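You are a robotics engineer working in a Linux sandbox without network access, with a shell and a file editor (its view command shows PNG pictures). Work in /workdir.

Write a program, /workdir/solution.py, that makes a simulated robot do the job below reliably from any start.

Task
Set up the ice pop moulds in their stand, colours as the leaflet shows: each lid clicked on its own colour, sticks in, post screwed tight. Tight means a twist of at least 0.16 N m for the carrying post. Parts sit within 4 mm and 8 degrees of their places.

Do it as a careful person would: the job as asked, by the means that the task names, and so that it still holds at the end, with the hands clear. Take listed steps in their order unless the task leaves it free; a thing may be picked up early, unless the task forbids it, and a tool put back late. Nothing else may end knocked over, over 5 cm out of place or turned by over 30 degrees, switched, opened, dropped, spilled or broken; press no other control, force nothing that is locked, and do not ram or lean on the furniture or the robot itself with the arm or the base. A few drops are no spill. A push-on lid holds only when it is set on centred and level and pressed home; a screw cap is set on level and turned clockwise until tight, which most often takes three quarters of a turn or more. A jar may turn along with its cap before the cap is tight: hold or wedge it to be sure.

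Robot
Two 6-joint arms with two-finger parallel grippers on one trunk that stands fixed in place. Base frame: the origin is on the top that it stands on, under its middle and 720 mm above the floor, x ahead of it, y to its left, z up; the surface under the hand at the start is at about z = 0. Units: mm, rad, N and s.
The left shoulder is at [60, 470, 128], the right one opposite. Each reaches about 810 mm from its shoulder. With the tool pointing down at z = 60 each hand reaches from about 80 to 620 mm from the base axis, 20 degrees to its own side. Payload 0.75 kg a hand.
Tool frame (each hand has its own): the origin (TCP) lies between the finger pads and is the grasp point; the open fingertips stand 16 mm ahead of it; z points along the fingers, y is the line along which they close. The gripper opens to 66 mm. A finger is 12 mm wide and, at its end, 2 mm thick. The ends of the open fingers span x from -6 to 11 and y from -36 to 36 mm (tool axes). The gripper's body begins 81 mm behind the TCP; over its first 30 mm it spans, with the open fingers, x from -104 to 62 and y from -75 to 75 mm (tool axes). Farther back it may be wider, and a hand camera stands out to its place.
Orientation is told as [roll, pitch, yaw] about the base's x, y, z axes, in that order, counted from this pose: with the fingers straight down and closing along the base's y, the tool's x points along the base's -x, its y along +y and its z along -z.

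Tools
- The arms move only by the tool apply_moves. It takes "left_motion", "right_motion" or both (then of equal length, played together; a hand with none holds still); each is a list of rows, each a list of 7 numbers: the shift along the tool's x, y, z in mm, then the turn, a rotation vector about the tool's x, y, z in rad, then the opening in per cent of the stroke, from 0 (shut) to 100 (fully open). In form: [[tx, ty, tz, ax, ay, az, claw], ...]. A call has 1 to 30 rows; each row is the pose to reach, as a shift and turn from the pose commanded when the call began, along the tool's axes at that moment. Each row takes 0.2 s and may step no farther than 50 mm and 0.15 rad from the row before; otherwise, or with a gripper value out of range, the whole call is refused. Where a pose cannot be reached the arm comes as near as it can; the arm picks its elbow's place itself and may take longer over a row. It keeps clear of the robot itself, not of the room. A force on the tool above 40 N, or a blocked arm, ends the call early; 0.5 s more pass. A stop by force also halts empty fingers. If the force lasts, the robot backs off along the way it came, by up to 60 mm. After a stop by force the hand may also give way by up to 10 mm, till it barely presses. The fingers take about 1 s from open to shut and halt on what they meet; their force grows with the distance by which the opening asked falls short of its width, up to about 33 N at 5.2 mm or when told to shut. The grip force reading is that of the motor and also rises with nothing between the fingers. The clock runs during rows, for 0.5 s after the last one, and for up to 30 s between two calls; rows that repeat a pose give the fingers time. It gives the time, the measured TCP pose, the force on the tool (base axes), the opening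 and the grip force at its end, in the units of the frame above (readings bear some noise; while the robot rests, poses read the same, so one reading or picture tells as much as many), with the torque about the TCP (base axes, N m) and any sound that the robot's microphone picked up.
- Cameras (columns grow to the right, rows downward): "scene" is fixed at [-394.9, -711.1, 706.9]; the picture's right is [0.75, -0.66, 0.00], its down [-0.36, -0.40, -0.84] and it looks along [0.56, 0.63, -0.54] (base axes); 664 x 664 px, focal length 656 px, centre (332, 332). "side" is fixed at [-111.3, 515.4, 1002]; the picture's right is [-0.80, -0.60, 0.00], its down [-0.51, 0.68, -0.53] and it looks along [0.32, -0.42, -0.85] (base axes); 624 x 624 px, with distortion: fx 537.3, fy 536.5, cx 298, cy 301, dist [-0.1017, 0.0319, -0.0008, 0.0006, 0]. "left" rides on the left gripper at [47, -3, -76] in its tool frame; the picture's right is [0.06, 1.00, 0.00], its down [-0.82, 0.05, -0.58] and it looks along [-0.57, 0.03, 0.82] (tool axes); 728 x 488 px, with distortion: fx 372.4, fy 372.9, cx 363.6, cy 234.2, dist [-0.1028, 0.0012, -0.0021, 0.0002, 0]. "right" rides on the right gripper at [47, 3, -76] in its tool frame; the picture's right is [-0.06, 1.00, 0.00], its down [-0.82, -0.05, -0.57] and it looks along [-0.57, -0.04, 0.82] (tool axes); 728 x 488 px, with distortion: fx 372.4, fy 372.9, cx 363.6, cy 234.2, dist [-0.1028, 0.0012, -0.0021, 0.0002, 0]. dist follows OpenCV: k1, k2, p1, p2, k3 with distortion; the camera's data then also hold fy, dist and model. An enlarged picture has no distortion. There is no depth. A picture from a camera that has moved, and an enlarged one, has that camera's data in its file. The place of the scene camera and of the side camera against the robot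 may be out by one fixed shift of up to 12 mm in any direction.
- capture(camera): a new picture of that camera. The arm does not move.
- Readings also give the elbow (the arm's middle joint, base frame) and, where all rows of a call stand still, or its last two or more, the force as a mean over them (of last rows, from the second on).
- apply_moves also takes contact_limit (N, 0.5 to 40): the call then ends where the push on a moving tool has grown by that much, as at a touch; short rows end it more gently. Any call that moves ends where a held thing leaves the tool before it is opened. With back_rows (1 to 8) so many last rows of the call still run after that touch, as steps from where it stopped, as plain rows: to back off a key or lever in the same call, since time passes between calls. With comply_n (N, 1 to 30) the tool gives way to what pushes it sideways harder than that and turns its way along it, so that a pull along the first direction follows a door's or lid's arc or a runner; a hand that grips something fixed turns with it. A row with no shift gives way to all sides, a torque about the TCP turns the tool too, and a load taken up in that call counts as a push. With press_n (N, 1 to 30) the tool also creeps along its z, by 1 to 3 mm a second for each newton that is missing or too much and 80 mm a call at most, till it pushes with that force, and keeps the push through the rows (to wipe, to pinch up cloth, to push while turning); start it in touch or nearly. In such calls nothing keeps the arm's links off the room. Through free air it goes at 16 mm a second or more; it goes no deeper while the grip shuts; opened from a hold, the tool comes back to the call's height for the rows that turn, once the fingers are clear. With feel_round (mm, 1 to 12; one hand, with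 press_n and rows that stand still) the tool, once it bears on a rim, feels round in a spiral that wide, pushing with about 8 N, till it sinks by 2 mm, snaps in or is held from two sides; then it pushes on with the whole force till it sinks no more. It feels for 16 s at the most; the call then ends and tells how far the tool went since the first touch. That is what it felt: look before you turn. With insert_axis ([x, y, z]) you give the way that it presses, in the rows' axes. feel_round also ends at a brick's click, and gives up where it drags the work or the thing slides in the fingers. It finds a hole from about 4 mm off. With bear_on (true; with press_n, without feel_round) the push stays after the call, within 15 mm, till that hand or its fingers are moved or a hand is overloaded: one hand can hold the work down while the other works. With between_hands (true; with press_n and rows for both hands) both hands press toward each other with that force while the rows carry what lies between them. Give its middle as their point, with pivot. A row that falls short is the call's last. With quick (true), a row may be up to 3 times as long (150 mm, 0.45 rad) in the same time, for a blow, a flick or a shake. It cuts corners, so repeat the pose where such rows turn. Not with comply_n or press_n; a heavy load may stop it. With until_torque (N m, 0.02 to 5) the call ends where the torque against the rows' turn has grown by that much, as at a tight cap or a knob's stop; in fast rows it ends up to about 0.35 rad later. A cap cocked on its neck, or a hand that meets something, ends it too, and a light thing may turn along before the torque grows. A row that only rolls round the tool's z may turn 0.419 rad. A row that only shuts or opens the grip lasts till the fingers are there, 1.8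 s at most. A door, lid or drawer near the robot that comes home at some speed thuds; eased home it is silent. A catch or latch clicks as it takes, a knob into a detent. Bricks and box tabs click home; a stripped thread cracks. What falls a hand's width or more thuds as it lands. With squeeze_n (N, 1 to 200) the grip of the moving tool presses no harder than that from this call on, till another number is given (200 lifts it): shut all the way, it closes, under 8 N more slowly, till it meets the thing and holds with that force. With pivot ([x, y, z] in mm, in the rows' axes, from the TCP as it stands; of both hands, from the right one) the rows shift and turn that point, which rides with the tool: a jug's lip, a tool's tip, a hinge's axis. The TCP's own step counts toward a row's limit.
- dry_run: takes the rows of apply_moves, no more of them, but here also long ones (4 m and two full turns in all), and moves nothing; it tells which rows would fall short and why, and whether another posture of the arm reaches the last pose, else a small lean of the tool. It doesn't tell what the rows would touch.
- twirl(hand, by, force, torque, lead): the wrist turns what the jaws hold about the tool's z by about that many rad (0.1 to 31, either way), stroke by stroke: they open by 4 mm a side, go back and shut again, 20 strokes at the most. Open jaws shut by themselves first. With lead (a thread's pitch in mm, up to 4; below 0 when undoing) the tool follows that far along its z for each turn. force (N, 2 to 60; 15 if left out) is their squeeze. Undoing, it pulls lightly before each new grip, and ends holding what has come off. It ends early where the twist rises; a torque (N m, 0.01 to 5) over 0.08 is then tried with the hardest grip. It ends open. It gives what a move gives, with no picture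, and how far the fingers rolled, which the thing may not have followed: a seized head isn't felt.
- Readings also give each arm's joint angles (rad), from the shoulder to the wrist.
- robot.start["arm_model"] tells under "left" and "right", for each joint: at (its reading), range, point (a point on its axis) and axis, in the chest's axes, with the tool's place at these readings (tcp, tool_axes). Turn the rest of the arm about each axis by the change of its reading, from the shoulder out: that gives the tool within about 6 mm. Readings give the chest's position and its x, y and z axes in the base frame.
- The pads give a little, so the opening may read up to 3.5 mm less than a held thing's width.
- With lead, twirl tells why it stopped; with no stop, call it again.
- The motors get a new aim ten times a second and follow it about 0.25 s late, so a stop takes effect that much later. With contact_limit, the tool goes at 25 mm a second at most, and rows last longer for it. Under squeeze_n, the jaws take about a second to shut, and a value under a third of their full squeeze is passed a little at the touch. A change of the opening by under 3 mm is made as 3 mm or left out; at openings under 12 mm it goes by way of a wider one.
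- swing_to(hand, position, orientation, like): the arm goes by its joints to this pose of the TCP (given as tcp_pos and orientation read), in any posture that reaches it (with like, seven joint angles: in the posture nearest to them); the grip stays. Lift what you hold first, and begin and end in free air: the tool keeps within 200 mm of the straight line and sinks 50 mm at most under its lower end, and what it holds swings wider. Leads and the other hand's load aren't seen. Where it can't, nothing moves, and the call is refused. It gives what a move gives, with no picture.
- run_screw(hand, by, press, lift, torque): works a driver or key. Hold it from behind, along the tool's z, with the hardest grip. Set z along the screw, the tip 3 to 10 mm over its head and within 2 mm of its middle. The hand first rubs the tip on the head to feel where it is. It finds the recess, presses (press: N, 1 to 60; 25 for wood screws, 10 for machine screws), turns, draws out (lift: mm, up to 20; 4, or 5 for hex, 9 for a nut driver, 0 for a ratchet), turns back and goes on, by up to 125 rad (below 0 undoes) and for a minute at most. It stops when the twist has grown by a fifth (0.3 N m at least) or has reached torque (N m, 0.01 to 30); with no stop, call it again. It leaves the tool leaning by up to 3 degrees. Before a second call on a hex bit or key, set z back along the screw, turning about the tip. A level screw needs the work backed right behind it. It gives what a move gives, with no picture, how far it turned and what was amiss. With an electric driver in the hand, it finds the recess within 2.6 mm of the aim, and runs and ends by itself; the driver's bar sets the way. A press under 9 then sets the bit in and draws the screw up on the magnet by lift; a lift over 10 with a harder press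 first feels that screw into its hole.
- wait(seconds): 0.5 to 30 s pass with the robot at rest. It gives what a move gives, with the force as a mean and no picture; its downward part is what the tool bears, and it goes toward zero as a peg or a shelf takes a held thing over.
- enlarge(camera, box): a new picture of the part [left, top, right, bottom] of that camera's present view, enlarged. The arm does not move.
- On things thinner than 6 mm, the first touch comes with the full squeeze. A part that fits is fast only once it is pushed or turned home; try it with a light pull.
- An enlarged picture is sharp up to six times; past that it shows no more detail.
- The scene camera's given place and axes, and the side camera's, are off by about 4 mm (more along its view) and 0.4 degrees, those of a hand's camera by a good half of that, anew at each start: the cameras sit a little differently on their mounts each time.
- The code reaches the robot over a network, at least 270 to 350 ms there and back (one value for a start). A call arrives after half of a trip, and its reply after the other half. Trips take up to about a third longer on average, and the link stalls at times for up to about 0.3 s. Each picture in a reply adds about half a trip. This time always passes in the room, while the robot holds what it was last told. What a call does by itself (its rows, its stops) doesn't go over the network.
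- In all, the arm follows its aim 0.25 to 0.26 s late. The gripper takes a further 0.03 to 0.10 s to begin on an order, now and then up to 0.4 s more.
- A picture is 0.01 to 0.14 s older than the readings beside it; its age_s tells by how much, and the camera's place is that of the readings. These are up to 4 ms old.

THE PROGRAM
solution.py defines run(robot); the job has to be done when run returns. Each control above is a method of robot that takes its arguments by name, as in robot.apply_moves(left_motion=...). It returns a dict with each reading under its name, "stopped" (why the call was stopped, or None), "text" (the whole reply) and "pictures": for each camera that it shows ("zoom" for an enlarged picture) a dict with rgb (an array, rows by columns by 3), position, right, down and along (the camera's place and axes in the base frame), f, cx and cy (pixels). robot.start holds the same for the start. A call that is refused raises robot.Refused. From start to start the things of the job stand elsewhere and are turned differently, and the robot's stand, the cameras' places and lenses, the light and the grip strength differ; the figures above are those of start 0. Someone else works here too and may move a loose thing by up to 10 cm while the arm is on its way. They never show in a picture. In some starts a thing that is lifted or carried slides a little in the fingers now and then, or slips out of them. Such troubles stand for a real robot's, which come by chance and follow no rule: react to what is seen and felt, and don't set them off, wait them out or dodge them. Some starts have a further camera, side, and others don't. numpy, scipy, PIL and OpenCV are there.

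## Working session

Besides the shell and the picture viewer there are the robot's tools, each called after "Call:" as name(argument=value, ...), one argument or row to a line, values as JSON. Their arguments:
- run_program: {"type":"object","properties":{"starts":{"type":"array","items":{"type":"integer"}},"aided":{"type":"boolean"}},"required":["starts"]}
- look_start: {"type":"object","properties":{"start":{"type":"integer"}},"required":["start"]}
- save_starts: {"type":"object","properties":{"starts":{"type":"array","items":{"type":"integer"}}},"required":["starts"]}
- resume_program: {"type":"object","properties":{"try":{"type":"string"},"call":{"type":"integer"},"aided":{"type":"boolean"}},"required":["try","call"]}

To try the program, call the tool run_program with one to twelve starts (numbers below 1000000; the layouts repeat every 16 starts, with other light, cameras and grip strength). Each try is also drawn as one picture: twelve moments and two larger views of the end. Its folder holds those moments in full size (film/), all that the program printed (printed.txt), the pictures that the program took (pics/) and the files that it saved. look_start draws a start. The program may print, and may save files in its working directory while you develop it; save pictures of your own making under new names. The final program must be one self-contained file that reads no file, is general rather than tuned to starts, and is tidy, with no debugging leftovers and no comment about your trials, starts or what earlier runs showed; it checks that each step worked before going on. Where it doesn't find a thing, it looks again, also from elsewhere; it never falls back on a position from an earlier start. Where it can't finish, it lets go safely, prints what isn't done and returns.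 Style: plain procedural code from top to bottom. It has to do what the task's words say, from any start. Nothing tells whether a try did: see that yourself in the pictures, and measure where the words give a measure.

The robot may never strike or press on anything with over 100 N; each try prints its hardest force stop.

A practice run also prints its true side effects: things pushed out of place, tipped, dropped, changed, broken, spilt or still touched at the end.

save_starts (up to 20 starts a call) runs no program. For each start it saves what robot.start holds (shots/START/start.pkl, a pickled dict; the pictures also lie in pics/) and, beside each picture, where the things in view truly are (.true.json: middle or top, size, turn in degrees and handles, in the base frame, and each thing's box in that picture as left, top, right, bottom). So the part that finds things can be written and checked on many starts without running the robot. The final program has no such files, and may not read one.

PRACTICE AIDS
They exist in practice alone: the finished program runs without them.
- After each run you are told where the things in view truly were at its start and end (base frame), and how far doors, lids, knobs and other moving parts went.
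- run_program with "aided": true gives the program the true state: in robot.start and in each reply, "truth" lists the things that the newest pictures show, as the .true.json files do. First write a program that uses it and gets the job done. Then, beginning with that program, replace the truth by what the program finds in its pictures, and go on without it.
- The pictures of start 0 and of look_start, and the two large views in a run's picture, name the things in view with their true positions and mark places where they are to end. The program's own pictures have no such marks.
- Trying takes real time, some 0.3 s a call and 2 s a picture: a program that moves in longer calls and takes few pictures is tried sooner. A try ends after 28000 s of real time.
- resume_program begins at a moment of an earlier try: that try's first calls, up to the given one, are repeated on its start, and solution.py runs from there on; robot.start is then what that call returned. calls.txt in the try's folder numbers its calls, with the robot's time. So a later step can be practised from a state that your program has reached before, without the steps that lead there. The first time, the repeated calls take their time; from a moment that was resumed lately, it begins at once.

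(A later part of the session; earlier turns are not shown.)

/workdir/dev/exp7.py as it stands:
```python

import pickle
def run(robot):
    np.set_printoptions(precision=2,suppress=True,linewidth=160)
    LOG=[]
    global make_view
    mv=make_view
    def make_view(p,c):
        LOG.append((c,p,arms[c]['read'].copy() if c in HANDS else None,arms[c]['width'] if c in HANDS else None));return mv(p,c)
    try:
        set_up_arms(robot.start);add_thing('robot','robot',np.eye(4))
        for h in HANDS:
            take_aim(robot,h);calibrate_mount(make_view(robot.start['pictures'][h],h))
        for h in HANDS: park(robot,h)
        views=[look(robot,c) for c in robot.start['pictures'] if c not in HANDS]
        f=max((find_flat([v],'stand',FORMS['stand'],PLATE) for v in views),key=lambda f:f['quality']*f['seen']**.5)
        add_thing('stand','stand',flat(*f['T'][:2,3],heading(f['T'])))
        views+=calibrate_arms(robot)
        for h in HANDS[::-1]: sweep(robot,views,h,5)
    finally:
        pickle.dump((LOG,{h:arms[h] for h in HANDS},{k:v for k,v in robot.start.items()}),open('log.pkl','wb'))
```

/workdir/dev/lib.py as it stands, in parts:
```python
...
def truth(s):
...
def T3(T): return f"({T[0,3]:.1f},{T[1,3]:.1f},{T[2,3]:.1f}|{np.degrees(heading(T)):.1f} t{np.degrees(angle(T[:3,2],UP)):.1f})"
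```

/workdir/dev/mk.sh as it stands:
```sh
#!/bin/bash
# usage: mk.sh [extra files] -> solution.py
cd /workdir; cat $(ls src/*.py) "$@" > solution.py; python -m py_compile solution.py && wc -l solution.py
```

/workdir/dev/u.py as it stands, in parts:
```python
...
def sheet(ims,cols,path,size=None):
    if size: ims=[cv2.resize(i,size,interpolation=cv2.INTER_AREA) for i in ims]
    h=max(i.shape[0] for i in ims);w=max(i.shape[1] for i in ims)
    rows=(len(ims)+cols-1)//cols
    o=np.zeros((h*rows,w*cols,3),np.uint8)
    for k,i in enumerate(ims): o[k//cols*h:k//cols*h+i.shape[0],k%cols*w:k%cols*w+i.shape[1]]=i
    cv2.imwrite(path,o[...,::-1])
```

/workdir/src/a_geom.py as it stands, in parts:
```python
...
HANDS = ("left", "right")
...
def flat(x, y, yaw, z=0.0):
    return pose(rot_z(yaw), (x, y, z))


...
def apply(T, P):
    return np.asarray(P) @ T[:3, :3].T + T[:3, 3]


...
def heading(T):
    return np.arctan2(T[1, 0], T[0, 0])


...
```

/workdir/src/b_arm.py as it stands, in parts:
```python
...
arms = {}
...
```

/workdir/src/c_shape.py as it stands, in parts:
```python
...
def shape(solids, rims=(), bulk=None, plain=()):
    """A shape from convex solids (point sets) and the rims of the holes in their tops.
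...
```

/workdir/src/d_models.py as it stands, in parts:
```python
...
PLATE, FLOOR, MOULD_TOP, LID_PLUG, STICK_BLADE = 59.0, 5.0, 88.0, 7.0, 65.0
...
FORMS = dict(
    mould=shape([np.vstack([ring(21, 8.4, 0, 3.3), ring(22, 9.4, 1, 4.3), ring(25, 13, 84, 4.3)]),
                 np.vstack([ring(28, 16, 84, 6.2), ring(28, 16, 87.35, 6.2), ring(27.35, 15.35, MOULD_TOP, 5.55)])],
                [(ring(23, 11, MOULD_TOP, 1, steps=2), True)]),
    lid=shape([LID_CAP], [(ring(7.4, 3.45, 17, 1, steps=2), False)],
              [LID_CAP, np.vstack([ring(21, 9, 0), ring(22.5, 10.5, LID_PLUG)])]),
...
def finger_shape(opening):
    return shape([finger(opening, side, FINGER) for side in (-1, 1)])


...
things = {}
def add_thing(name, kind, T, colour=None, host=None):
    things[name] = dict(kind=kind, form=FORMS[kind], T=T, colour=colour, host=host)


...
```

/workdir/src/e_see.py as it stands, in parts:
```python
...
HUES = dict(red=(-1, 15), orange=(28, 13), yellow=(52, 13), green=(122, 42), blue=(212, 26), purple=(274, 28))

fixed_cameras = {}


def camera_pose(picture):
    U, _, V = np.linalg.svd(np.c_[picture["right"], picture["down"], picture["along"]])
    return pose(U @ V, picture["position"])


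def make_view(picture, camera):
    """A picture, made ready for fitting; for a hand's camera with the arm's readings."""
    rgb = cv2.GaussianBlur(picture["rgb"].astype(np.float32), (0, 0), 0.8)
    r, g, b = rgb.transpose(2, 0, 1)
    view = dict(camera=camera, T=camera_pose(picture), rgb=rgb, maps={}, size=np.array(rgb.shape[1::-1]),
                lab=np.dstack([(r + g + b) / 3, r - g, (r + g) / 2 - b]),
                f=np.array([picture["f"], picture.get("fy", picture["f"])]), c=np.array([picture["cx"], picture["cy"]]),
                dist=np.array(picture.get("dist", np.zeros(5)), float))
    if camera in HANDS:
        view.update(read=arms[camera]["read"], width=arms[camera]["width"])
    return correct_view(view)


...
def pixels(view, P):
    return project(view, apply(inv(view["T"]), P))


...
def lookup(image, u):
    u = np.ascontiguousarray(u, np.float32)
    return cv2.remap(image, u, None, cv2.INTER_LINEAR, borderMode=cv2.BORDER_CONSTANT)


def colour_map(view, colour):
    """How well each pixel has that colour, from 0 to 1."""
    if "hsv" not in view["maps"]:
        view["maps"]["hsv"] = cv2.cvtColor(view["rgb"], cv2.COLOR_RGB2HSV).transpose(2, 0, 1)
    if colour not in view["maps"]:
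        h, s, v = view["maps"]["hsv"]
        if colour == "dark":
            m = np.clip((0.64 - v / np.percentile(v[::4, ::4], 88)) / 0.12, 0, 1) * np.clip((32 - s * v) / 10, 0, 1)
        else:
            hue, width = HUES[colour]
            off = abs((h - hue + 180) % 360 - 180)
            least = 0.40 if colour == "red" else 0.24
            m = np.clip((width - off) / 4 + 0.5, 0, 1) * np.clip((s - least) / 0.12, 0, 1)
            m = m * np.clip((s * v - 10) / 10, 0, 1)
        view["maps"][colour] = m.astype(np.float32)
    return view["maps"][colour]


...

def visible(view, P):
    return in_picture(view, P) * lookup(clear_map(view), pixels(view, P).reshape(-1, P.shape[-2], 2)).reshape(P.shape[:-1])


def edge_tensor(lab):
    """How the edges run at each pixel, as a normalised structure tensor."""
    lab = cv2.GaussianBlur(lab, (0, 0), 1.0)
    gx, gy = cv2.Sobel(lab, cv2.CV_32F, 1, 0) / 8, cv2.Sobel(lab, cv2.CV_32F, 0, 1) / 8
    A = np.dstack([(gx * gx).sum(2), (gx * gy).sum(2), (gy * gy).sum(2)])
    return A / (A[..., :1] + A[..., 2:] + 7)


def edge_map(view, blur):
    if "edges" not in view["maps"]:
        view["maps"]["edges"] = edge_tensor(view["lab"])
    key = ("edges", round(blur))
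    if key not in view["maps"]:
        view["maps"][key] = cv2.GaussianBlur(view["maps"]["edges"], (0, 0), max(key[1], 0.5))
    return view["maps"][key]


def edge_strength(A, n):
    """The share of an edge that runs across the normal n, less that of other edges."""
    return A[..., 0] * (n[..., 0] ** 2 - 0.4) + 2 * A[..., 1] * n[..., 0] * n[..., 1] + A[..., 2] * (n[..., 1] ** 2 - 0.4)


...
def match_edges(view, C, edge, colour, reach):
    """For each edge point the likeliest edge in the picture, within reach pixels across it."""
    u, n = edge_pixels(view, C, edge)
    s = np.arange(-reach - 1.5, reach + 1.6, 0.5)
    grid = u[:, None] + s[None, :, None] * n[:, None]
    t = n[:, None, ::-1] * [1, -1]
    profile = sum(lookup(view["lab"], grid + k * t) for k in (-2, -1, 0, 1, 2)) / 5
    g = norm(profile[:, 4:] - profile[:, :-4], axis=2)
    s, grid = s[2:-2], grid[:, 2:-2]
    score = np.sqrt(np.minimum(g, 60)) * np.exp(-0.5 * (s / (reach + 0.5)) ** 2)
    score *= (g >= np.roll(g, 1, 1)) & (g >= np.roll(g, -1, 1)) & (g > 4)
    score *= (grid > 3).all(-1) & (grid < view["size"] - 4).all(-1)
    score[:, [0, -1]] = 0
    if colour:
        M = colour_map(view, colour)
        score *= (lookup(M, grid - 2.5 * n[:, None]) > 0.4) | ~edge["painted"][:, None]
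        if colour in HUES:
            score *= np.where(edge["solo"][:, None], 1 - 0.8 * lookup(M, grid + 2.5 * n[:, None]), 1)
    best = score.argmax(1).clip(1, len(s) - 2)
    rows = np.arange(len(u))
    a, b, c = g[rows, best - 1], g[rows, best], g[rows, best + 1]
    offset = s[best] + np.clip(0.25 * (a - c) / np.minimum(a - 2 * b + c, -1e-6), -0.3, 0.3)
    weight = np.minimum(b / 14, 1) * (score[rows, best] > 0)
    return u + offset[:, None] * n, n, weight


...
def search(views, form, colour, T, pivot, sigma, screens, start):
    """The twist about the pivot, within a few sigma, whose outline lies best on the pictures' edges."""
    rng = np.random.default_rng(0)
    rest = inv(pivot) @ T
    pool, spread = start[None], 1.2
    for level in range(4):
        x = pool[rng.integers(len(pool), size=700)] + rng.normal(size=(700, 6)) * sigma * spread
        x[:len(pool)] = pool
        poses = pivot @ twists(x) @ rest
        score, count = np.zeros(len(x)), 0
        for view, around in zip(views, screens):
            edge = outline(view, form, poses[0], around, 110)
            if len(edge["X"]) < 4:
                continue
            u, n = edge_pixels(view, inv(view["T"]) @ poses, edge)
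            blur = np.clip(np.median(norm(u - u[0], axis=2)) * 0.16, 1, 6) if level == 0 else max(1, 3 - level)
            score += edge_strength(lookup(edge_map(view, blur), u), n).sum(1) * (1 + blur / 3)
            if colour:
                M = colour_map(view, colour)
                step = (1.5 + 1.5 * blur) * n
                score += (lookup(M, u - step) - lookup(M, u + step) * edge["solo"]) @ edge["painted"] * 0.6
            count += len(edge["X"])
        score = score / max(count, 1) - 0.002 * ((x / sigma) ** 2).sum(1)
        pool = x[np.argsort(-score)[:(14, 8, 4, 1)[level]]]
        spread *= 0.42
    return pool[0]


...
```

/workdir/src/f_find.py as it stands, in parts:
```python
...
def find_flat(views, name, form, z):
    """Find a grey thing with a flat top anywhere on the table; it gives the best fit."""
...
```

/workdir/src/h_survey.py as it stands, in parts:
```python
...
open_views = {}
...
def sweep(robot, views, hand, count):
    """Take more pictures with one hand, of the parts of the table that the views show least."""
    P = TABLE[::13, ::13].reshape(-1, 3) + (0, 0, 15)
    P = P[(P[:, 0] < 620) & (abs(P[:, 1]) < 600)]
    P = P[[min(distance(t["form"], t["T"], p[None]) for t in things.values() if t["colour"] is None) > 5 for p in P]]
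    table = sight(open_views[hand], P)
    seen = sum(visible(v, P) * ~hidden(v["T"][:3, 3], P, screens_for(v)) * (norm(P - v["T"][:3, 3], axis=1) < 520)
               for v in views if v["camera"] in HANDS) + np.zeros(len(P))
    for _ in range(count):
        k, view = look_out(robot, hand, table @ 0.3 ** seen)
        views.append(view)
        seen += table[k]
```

View /workdir/v/sv0.png

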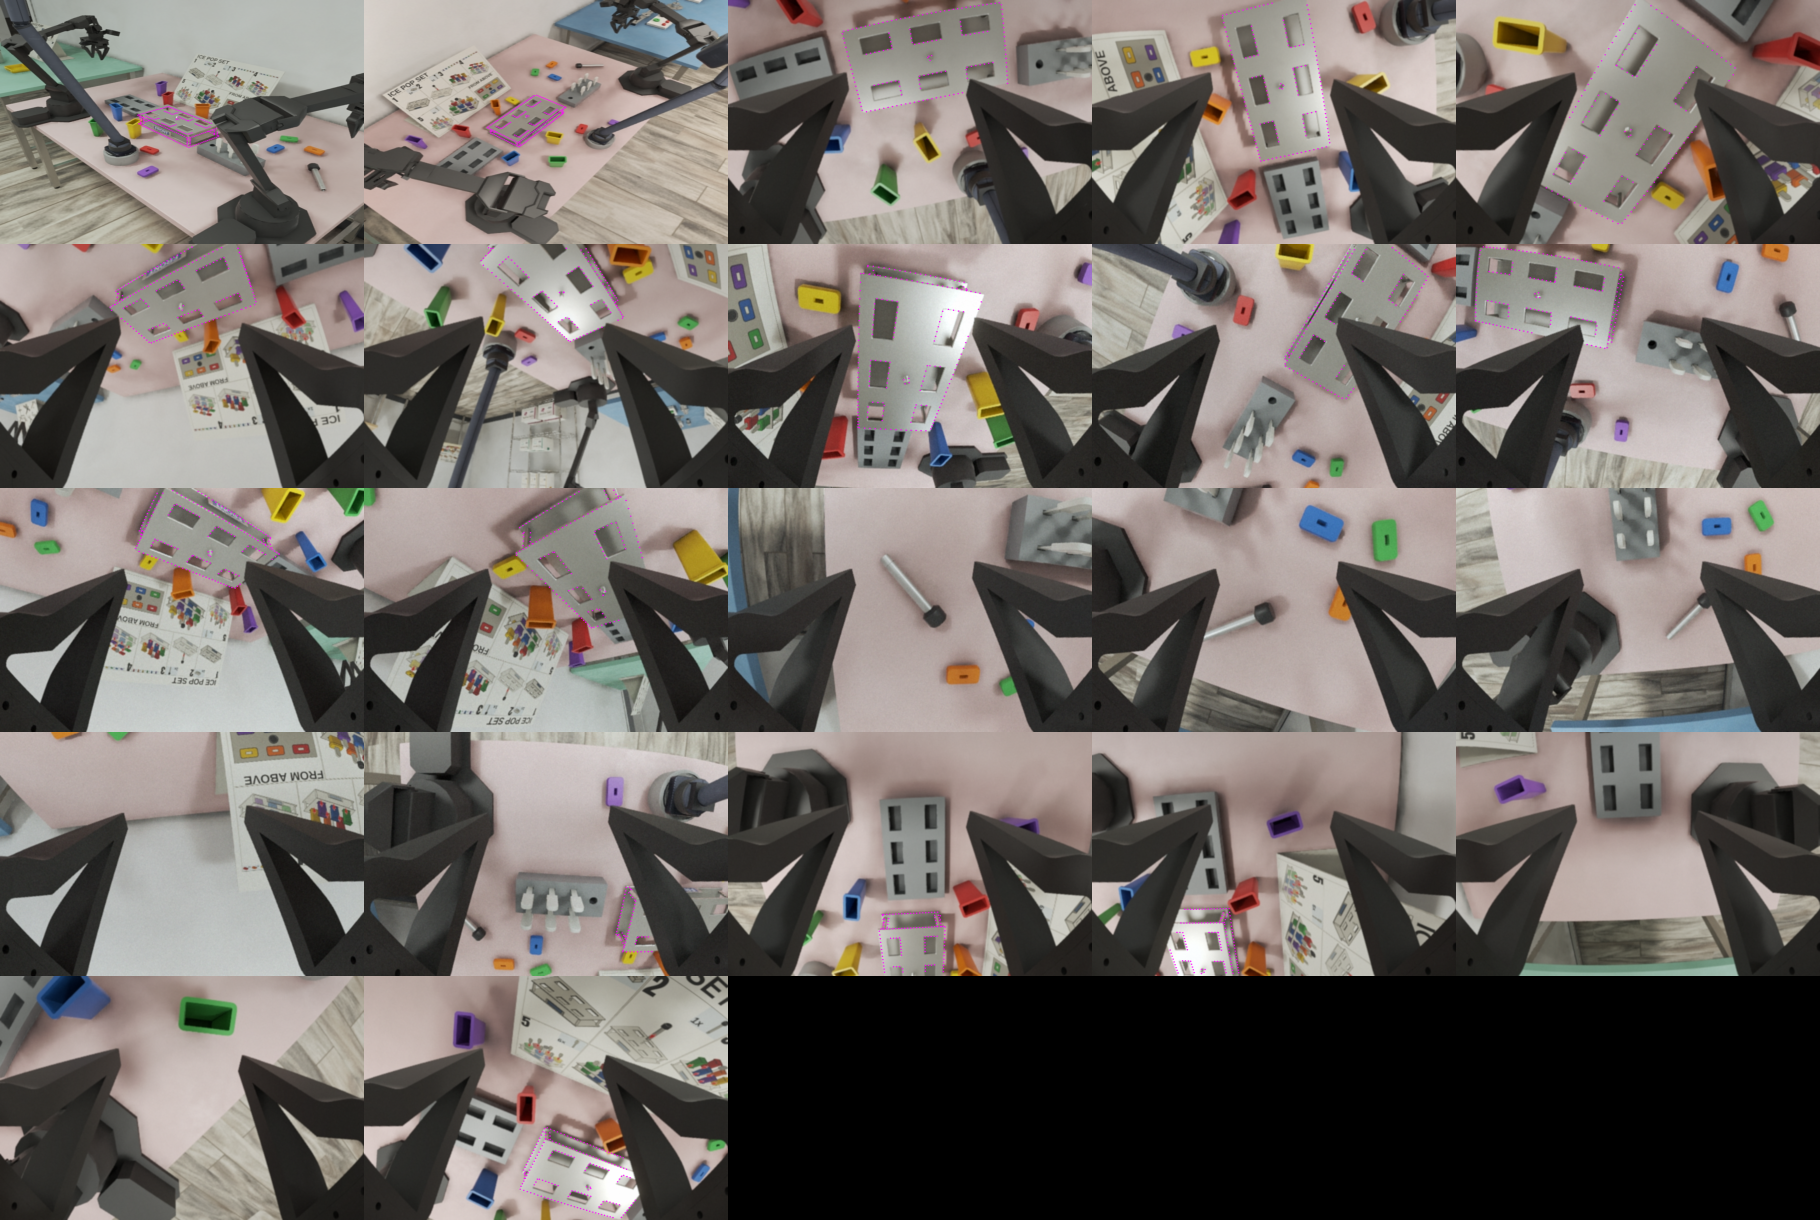

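```bash
cd /workdir; python - <<'E'
import re
p='src/h_survey.py';s=open(p).read()
s=s.replace("        seen += table[k]\n","        seen += np.minimum(3 * table[k], 1)\n        table[k] = 0\n")
open(p,'w').write(s)
E
dev/mk.sh dev/exp7.py
python - <<'E'
exec(open('/workdir/dev/lib.py').read())
P=[]
for s in range(16):
    o,st=truth(s)
    P+=[x['centre'][:2] for x in o.values()]
P=np.array(P);print(P.min(0),P.max(0))
print(np.percentile(np.minimum(norm(P-[60,470],axis=1),norm(P-[60,-470],axis=1)),[0,5,50,95,100]))
E
```

```text
1059 solution.py
[   2. -520.] [572. 544.]
[127.48 160.86 385.69 556.16 573.81]
```

Call:
run_program(
  starts=[1,2,4,5,6,7,8,9,10,11,12,13],
)

```text
start 1: the program did not end by itself; ended at 122 s after 43 calls; force stops 0; side effects: none; picture: runs/012_start1/film.png
truly, at the start (base frame, mm): red mould middle [489.0, 274.0, 44.0], turned -87.0 degrees; pop stick middle [270.0, -247.0, 61.0], turned -82.0 degrees; orange mould middle [395.0, 111.0, 44.0], turned 102.0 degrees; pop stick middle [276.0, -291.0, 61.0], turned -82.0 degrees; yellow mould middle [435.0, 207.0, 44.0], turned 174.0 degrees; pop stick middle [282.0, -336.0, 61.0], turned -82.0 degrees; green mould middle [220.0, 485.0, 44.0], turned -171.0 degrees; pop stick middle [226.0, -253.0, 61.0], turned -82.0 degrees; blue mould middle [397.0, 446.0, 44.0], turned 44.0 degrees; pop stick middle [233.0, -297.0, 61.0], turned -82.0 degrees; purple mould middle [120.0, 284.0, 44.0], turned 154.0 degrees; pop stick middle [239.0, -342.0, 61.0], turned -82.0 degrees; red lid middle [379.0, -263.0, 9.0], turned -74.0 degrees; orange lid middle [151.0, -282.0, 9.0], turned 124.0 degrees; yellow lid middle [345.0, -461.0, 9.0], turned -141.0 degrees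; green lid middle [410.0, -83.0, 9.0], turned -121.0 degrees
truly, at the end (base frame, mm): red mould middle [489.0, 274.0, 44.0], turned -87.0 degrees; pop stick middle [270.0, -247.0, 61.0], turned -82.0 degrees; orange mould middle [395.0, 111.0, 44.0], turned 102.0 degrees; pop stick middle [276.0, -291.0, 61.0], turned -82.0 degrees; yellow mould middle [435.0, 207.0, 44.0], turned 174.0 degrees; pop stick middle [282.0, -336.0, 61.0], turned -82.0 degrees; green mould middle [220.0, 485.0, 44.0], turned -171.0 degrees; pop stick middle [226.0, -253.0, 61.0], turned -82.0 degrees; blue mould middle [397.0, 446.0, 44.0], turned 44.0 degrees; pop stick middle [233.0, -297.0, 61.0], turned -82.0 degrees; purple mould middle [120.0, 284.0, 44.0], turned 154.0 degrees; pop stick middle [239.0, -342.0, 61.0], turned -82.0 degrees; red lid middle [379.0, -263.0, 9.0], turned -74.0 degrees; orange lid middle [151.0, -282.0, 9.0], turned 124.0 degrees; yellow lid middle [345.0, -461.0, 9.0], turned -141.0 degrees; green lid middle [410.0, -83.0, 9.0], turned -121.0 degrees

start 2: the simulator could not run this start; take another

start 4: the program ran to its end; ended at 267 s after 74 calls; force stops 0; side effects: none; picture: runs/012_start4/film.png
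truly, at the start (base frame, mm): red mould middle [421.0, 30.0, 44.0], turned 107.0 degrees; pop stick middle [228.0, -272.0, 61.0], turned -84.0 degrees; orange mould middle [433.0, 215.0, 44.0], turned -21.0 degrees; pop stick middle [233.0, -316.0, 61.0], turned -84.0 degrees; yellow mould middle [452.0, 337.0, 44.0], turned 144.0 degrees; pop stick middle [238.0, -361.0, 61.0], turned -84.0 degrees; green mould middle [96.0, 324.0, 44.0], turned -127.0 degrees; pop stick middle [185.0, -276.0, 61.0], turned -84.0 degrees; blue mould middle [279.0, 490.0, 44.0], turned 163.0 degrees; pop stick middle [189.0, -321.0, 61.0], turned -84.0 degrees; purple mould middle [147.0, 168.0, 44.0], turned -111.0 degrees; pop stick middle [194.0, -366.0, 61.0], turned -84.0 degrees; red lid middle [93.0, -335.0, 9.0], turned 161.0 degrees; orange lid middle [357.0, -338.0, 9.0], turned -70.0 degrees; yellow lid middle [420.0, -57.0, 9.0], turned 33.0 degrees; green lid middle [44.0, -188.0, 9.0], turned -88.0 degrees
truly, at the end (base frame, mm): red mould middle [421.0, 30.0, 44.0], turned 107.0 degrees; pop stick middle [228.0, -272.0, 61.0], turned -84.0 degrees; orange mould middle [433.0, 215.0, 44.0], turned -21.0 degrees; pop stick middle [233.0, -316.0, 61.0], turned -84.0 degrees; yellow mould middle [452.0, 337.0, 44.0], turned 144.0 degrees; pop stick middle [238.0, -361.0, 61.0], turned -84.0 degrees; green mould middle [96.0, 324.0, 44.0], turned -127.0 degrees; pop stick middle [185.0, -276.0, 61.0], turned -84.0 degrees; blue mould middle [279.0, 490.0, 44.0], turned 163.0 degrees; pop stick middle [189.0, -321.0, 61.0], turned -84.0 degrees; purple mould middle [147.0, 168.0, 44.0], turned -111.0 degrees; pop stick middle [194.0, -366.0, 61.0], turned -84.0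 degrees; red lid middle [93.0, -335.0, 9.0], turned 161.0 degrees; orange lid middle [357.0, -338.0, 9.0], turned -70.0 degrees; yellow lid middle [420.0, -57.0, 9.0], turned 33.0 degrees; green lid middle [44.0, -188.0, 9.0], turned -88.0 degrees

start 5: the program ran to its end; ended at 282 s after 78 calls; force stops 0; side effects: none; picture: runs/012_start5/film.png
truly, at the start (base frame, mm): red mould middle [71.0, 87.0, 44.0], turned -82.0 degrees; pop stick middle [232.0, -235.0, 61.0], turned -90.0 degrees; orange mould middle [547.0, 235.0, 44.0], turned -146.0 degrees; pop stick middle [232.0, -280.0, 61.0], turned -90.0 degrees; yellow mould middle [427.0, 32.0, 44.0], turned -85.0 degrees; pop stick middle [232.0, -325.0, 61.0], turned -90.0 degrees; green mould middle [404.0, 137.0, 44.0], turned 19.0 degrees; pop stick middle [188.0, -235.0, 61.0], turned -90.0 degrees; blue mould middle [434.0, 256.0, 44.0], turned -160.0 degrees; pop stick middle [188.0, -280.0, 61.0], turned -90.0 degrees; purple mould middle [443.0, 386.0, 44.0], turned -13.0 degrees; pop stick middle [188.0, -325.0, 61.0], turned -90.0 degrees; red lid middle [71.0, -90.0, 9.0], turned -104.0 degrees; orange lid middle [73.0, -288.0, 9.0], turned 106.0 degrees; yellow lid middle [317.0, -322.0, 9.0], turned -30.0 degrees; green lid middle [417.0, -143.0, 9.0], turned 153.0 degrees
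truly, at the end (base frame, mm): red mould middle [71.0, 87.0, 44.0], turned -82.0 degrees; pop stick middle [232.0, -235.0, 61.0], turned -90.0 degrees; orange mould middle [547.0, 235.0, 44.0], turned -146.0 degrees; pop stick middle [232.0, -280.0, 61.0], turned -90.0 degrees; yellow mould middle [427.0, 32.0, 44.0], turned -85.0 degrees; pop stick middle [232.0, -325.0, 61.0], turned -90.0 degrees; green mould middle [404.0, 137.0, 44.0], turned 19.0 degrees; pop stick middle [188.0, -235.0, 61.0], turned -90.0 degrees; blue mould middle [434.0, 256.0, 44.0], turned -160.0 degrees; pop stick middle [188.0, -280.0, 61.0], turned -90.0 degrees; purple mould middle [443.0, 386.0, 44.0], turned -13.0 degrees; pop stick middle [188.0, -325.0, 61.0], turned -90.0 degrees; red lid middle [71.0, -90.0, 9.0], turned -104.0 degrees; orange lid middle [73.0, -288.0, 9.0], turned 106.0 degrees; yellow lid middle [317.0, -322.0, 9.0], turned -30.0 degrees; green lid middle [417.0, -143.0, 9.0], turned 153.0 degrees

start 6: the simulator could not run this start; take another

start 7: the program ran to its end; ended at 260 s after 74 calls; force stops 0; side effects: none; picture: runs/012_start7/film.png
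truly, at the start (base frame, mm): red mould middle [105.0, 179.0, 44.0], turned 120.0 degrees; pop stick middle [232.0, -185.0, 61.0], turned -90.0 degrees; orange mould middle [409.0, 44.0, 44.0], turned 21.0 degrees; pop stick middle [232.0, -230.0, 61.0], turned -90.0 degrees; yellow mould middle [91.0, 262.0, 44.0], turned 57.0 degrees; pop stick middle [232.0, -275.0, 61.0], turned -90.0 degrees; green mould middle [437.0, 378.0, 44.0], turned -27.0 degrees; pop stick middle [188.0, -185.0, 61.0], turned -90.0 degrees; blue mould middle [509.0, 460.0, 44.0], turned 131.0 degrees; pop stick middle [188.0, -230.0, 61.0], turned -90.0 degrees; purple mould middle [413.0, 288.0, 44.0], turned 164.0 degrees; pop stick middle [188.0, -275.0, 61.0], turned -90.0 degrees; red lid middle [236.0, -384.0, 9.0], turned -87.0 degrees; orange lid middle [529.0, -313.0, 9.0], turned -135.0 degrees; yellow lid middle [304.0, -144.0, 9.0], turned 19.0 degrees; green lid middle [415.0, -126.0, 9.0], turned 173.0 degrees
truly, at the end (base frame, mm): red mould middle [105.0, 179.0, 44.0], turned 120.0 degrees; pop stick middle [232.0, -185.0, 61.0], turned -90.0 degrees; orange mould middle [409.0, 44.0, 44.0], turned 21.0 degrees; pop stick middle [232.0, -230.0, 61.0], turned -90.0 degrees; yellow mould middle [91.0, 262.0, 44.0], turned 57.0 degrees; pop stick middle [232.0, -275.0, 61.0], turned -90.0 degrees; green mould middle [437.0, 378.0, 44.0], turned -27.0 degrees; pop stick middle [188.0, -185.0, 61.0], turned -90.0 degrees; blue mould middle [509.0, 460.0, 44.0], turned 131.0 degrees; pop stick middle [188.0, -230.0, 61.0], turned -90.0 degrees; purple mould middle [413.0, 288.0, 44.0], turned 164.0 degrees; pop stick middle [188.0, -275.0, 61.0], turned -90.0 degrees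; red lid middle [236.0, -384.0, 9.0], turned -87.0 degrees; orange lid middle [529.0, -313.0, 9.0], turned -135.0 degrees; yellow lid middle [304.0, -144.0, 9.0], turned 19.0 degrees; green lid middle [415.0, -126.0, 9.0], turned 173.0 degrees

start 8: the simulator could not run this start; take another

start 9: the simulator could not run this start; take another

start 10: the program ran to its end; ended at 272 s after 78 calls; force stops 0; side effects: none; picture: runs/012_start10/film.png
truly, at the start (base frame, mm): red mould middle [71.0, 92.0, 44.0], turned -6.0 degrees; pop stick middle [239.0, -279.0, 61.0], turned -87.0 degrees; orange mould middle [205.0, 360.0, 28.0], turned 64.0 degrees; pop stick middle [242.0, -324.0, 61.0], turned -87.0 degrees; yellow mould middle [136.0, 209.0, 44.0], turned 131.0 degrees; pop stick middle [244.0, -369.0, 61.0], turned -87.0 degrees; green mould middle [480.0, 287.0, 44.0], turned -131.0 degrees; pop stick middle [195.0, -282.0, 61.0], turned -87.0 degrees; blue mould middle [401.0, 290.0, 44.0], turned -138.0 degrees; pop stick middle [198.0, -327.0, 61.0], turned -87.0 degrees; purple mould middle [408.0, 195.0, 44.0], turned 32.0 degrees; pop stick middle [200.0, -372.0, 61.0], turned -87.0 degrees; red lid middle [353.0, -416.0, 9.0], turned 169.0 degrees; orange lid middle [409.0, -187.0, 9.0], turned 45.0 degrees; yellow lid middle [411.0, 39.0, 9.0], turned -151.0 degrees; green lid middle [396.0, -259.0, 9.0], turned -175.0 degrees
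truly, at the end (base frame, mm): red mould middle [71.0, 92.0, 44.0], turned -6.0 degrees; pop stick middle [239.0, -279.0, 61.0], turned -87.0 degrees; orange mould middle [205.0, 360.0, 28.0], turned 64.0 degrees; pop stick middle [242.0, -324.0, 61.0], turned -87.0 degrees; yellow mould middle [136.0, 209.0, 44.0], turned 131.0 degrees; pop stick middle [244.0, -369.0, 61.0], turned -87.0 degrees; green mould middle [480.0, 287.0, 44.0], turned -131.0 degrees; pop stick middle [195.0, -282.0, 61.0], turned -87.0 degrees; blue mould middle [401.0, 290.0, 44.0], turned -138.0 degrees; pop stick middle [198.0, -327.0, 61.0], turned -87.0 degrees; purple mould middle [408.0, 195.0, 44.0], turned 32.0 degrees; pop stick middle [200.0, -372.0, 61.0], turned -87.0 degrees; red lid middle [353.0, -416.0, 9.0], turned 169.0 degrees; orange lid middle [409.0, -187.0, 9.0], turned 45.0 degrees; yellow lid middle [411.0, 39.0, 9.0], turned -151.0 degrees; green lid middle [396.0, -259.0, 9.0], turned -175.0 degrees

start 11: the simulator could not run this start; take another

start 12: the program ran to its end; ended at 270 s after 77 calls; force stops 0; side effects: none; picture: runs/012_start12/film.png
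truly, at the start (base frame, mm): red mould middle [428.0, 380.0, 44.0], turned 20.0 degrees; pop stick middle [247.0, -257.0, 61.0], turned -91.0 degrees; orange mould middle [423.0, 42.0, 44.0], turned 133.0 degrees; pop stick middle [245.0, -302.0, 61.0], turned -91.0 degrees; yellow mould middle [146.0, -6.0, 44.0], turned -40.0 degrees; pop stick middle [244.0, -347.0, 61.0], turned -91.0 degrees; green mould middle [432.0, 125.0, 44.0], turned 91.0 degrees; pop stick middle [203.0, -256.0, 61.0], turned -91.0 degrees; blue mould middle [25.0, 256.0, 44.0], turned -91.0 degrees; pop stick middle [201.0, -301.0, 61.0], turned -91.0 degrees; purple mould middle [413.0, 233.0, 44.0], turned -62.0 degrees; pop stick middle [200.0, -346.0, 61.0], turned -91.0 degrees; red lid middle [66.0, -316.0, 9.0], turned 39.0 degrees; orange lid middle [483.0, -285.0, 9.0], turned -40.0 degrees; yellow lid middle [337.0, -361.0, 9.0], turned -30.0 degrees; green lid middle [223.0, -463.0, 9.0], turned -89.0 degrees
truly, at the end (base frame, mm): red mould middle [428.0, 380.0, 44.0], turned 20.0 degrees; pop stick middle [247.0, -257.0, 61.0], turned -91.0 degrees; orange mould middle [423.0, 42.0, 44.0], turned 133.0 degrees; pop stick middle [245.0, -302.0, 61.0], turned -91.0 degrees; yellow mould middle [146.0, -6.0, 44.0], turned -40.0 degrees; pop stick middle [244.0, -347.0, 61.0], turned -91.0 degrees; green mould middle [432.0, 125.0, 44.0], turned 91.0 degrees; pop stick middle [203.0, -256.0, 61.0], turned -91.0 degrees; blue mould middle [25.0, 256.0, 44.0], turned -91.0 degrees; pop stick middle [201.0, -301.0, 61.0], turned -91.0 degrees; purple mould middle [413.0, 233.0, 44.0], turned -62.0 degrees; pop stick middle [200.0, -346.0, 61.0], turned -91.0 degrees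; red lid middle [66.0, -316.0, 9.0], turned 39.0 degrees; orange lid middle [483.0, -285.0, 9.0], turned -40.0 degrees; yellow lid middle [337.0, -361.0, 9.0], turned -30.0 degrees; green lid middle [223.0, -463.0, 9.0], turned -89.0 degrees

start 13: the simulator could not run this start; take another
```

```bash
cd /workdir; free -m; cat /sys/fs/cgroup/memory.max /sys/fs/cgroup/memory.peak /sys/fs/cgroup/memory.events 2>/dev/null; ls runs/012_start1 runs/012_start2 runs/012_start4; tail -5 runs/012_start1/calls.txt | cut -c1-300; cat runs/012_start1/printed.txt | tail; df -h /workdir | tail -1; du -sh runs
```

```text
               total        used        free      shared  buff/cache   available
Mem:            3984         350        3335          13         518        3633
Swap:              0           0           0
runs/012_start1:
calls.txt
film
film.png
pics
printed.txt
solution.py

runs/012_start2:
pics
printed.txt
solution.py

runs/012_start4:
calls.txt
film
film.png
log.pkl
pics
printed.txt
solution.py
39 115.2 s apply_moves
40 116.3 s apply_moves
41 116.6 s capture
42 121.6 s apply_moves
43 121.9 s capture
/dev/vda        252G  2.2G   80G   3% /
619M	runs
```

```bash
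cd /workdir; python - <<'E'
p='src/e_see.py';s=open(p).read()
s=s.replace('''fixed_cameras = {}

''','''fixed_cameras = {}
maps = {}
view_numbers = itertools.count()


def remembered(make):
    """Keep the latest maps that a function makes from views."""
    def recall(view, *more):
        key = (make, view["number"], more)
        maps[key] = maps.pop(key) if key in maps else make(view, *more)
        if len(maps) > 50:
            del maps[next(iter(maps))]
        return maps[key]
    return recall

''')
a=s.index('    rgb = cv2.GaussianBlur(picture');b=s.index('                f=np.array([picture["f"]')
s=s[:a]+'''    view = dict(camera=camera, number=next(view_numbers), T=camera_pose(picture), rgb=picture["rgb"],
                size=np.array(picture["rgb"].shape[1::-1]),
'''+s[b:]
a=s.index('def colour_map(');b=s.index('def visible(')
s=s[:a]+'''def smooth(view):
    return cv2.GaussianBlur(view["rgb"].astype(np.float32), (0, 0), 0.8)


@remembered
def lab_map(view):
    return cv2.transform(smooth(view), np.array([[1 / 3, 1 / 3, 1 / 3], [1, -1, 0], [0.5, 0.5, -1]]))


@remembered
def hsv_map(view):
    return cv2.split(cv2.cvtColor(smooth(view), cv2.COLOR_RGB2HSV))


@remembered
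def colour_map(view, colour):
    """How well each pixel has that colour, from 0 to 1."""
    h, s, v = hsv_map(view)
    if colour == "dark":
        m = np.clip((0.64 - v / np.percentile(v[::4, ::4], 88)) / 0.12, 0, 1) * np.clip((32 - s * v) / 10, 0, 1)
    else:
        hue, width = HUES[colour]
        off = abs((h - hue + 180) % 360 - 180)
        least = 0.40 if colour == "red" else 0.24
        m = np.clip((width - off) / 4 + 0.5, 0, 1) * np.clip((s - least) / 0.12, 0, 1) * np.clip((s * v - 10) / 10, 0, 1)
    return m.astype(np.float32)


def clear_map(view):
    """1 where the robot does not hide the table."""
    if "clear" not in view:
        if view["camera"] in HANDS:
            mask = np.zeros(view["size"][::-1], np.uint8)
            skin = finger_shape(round(view["width"]))["skin"]
            for side in (-1, 1):
                u = pixels(view, apply(view["tool"], skin[(skin[:, 1] * side > 0) & (skin[:, 2] > -60)]))
                cv2.fillConvexPoly(mask, cv2.convexHull(u.astype(np.int32)), 1)
        else:
            mask = cv2.morphologyEx((colour_map(view, "dark") > 0.5).astype(np.uint8), cv2.MORPH_OPEN, np.ones((21, 21)))
        view["clear"] = 1 - cv2.dilate(mask, np.ones((9, 9)))
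    return view["clear"]


'''+s[b:]
a=s.index('def edge_map(');b=s.index('def edge_strength(')
s=s[:a]+'''@remembered
def edge_map(view, blur):
    return cv2.GaussianBlur(edge_map(view, 0), (0, 0), blur) if blur else edge_tensor(lab_map(view))


'''+s[b:]
s=s.replace('edge_map(view, blur), u)','edge_map(view, round(blur)), u)').replace('lookup(view["lab"], grid','lookup(lab_map(view), grid')
s=s.rstrip()+'\n\n\n'
open(p,'w').write(s)
p='src/f_find.py';s=open(p).read()
s=s.replace('view["lab"]','lab_map(view)');open(p,'w').write(s)
E
cat > dev/r1.py <<'E'
exec(open('/workdir/dev/lib.py').read())
import os
def logs():
    o={}
    for p in sorted(glob.glob('/workdir/runs/01[1-9]_start*/log.pkl')): o[int(p.split('start')[1].split('/')[0])]=p
    return dict(sorted(o.items()))
def replay(s):
    things.clear();fixed_cameras.clear()
    LOG,A,start=pickle.load(open(logs()[s],'rb'))
    for h in HANDS: arms[h]=dict(A[h])
    add_thing('robot','robot',np.eye(4))
    views=[]
    for c,p,r,w in LOG:
        if c in HANDS: arms[c].update(read=r,width=w)
        views.append(make_view(p,c))
    open_views.update(left=views[0],right=views[1])
    f=find_flat([v for v in views[2:] if v['camera'] in HANDS],'stand',FORMS['stand'],PLATE)
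    add_thing('stand','stand',flat(*f['T'][:2,3],heading(f['T'])))
    return views[2:],start
E
cat > dev/t8.py <<'E'
exec(open('/workdir/dev/r1.py').read())
ims=[]
for s in logs():
    views,start=replay(s)
    print(s,len(views),T3(things['stand']['T']),{h:np.degrees(arms[h]['offset']).round(1).tolist() for h in HANDS})
    ims+=[v['rgb'] for v in (views[0],views[3],views[8],views[-3],views[-7])]
sheet(ims,5,f'v/a.png',(330,221))
E
time python dev/t8.py
```

```text
0 22 (273.0,69.0,0.0|90.0 t0.0) {'left': [0.3, 0.3, -0.2, -2.0, -0.5, -0.5], 'right': [-2.0, -0.3, 0.5, 4.0, 1.6, 0.5]}
3 22 (276.0,-30.0,0.0|90.0 t0.0) {'left': [-1.1, 0.3, -0.1, 2.2, -1.9, -4.1], 'right': [-0.6, 0.4, -0.1, 0.6, 0.0, -1.5]}
4 22 (267.0,21.0,0.0|90.0 t0.0) {'left': [-0.7, 0.2, -0.0, 2.3, 1.7, 4.3], 'right': [-0.2, -0.9, 0.7, 1.0, 1.2, 3.0]}
5 22 (272.7,22.4,0.0|89.5 t0.0) {'left': [-0.4, 0.4, 0.1, -0.4, -0.6, -6.3], 'right': [0.2, 1.3, -0.3, -2.8, 1.7, 3.1]}
7 22 (276.0,66.8,0.0|90.3 t0.0) {'left': [0.6, 0.4, -0.1, -1.6, -0.6, -0.5], 'right': [0.9, -0.1, 0.6, -2.2, -1.8, -2.1]}
10 22 (269.9,-45.9,0.0|90.7 t0.0) {'left': [-0.0, 0.2, -0.4, -0.5, 0.4, 0.4], 'right': [0.7, 0.4, 0.1, -2.4, 0.6, 0.7]}
12 22 (270.0,-28.9,0.0|90.0 t0.0) {'left': [-0.3, 0.3, -0.0, 1.7, 0.8, -1.6], 'right': [0.4, 0.5, 0.0, -1.1, 0.8, -2.9]}<string>:813: RuntimeWarning: overflow encountered in scalar negative

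real	0m33.451s
user	0m32.582s
sys	0m1.320s
```

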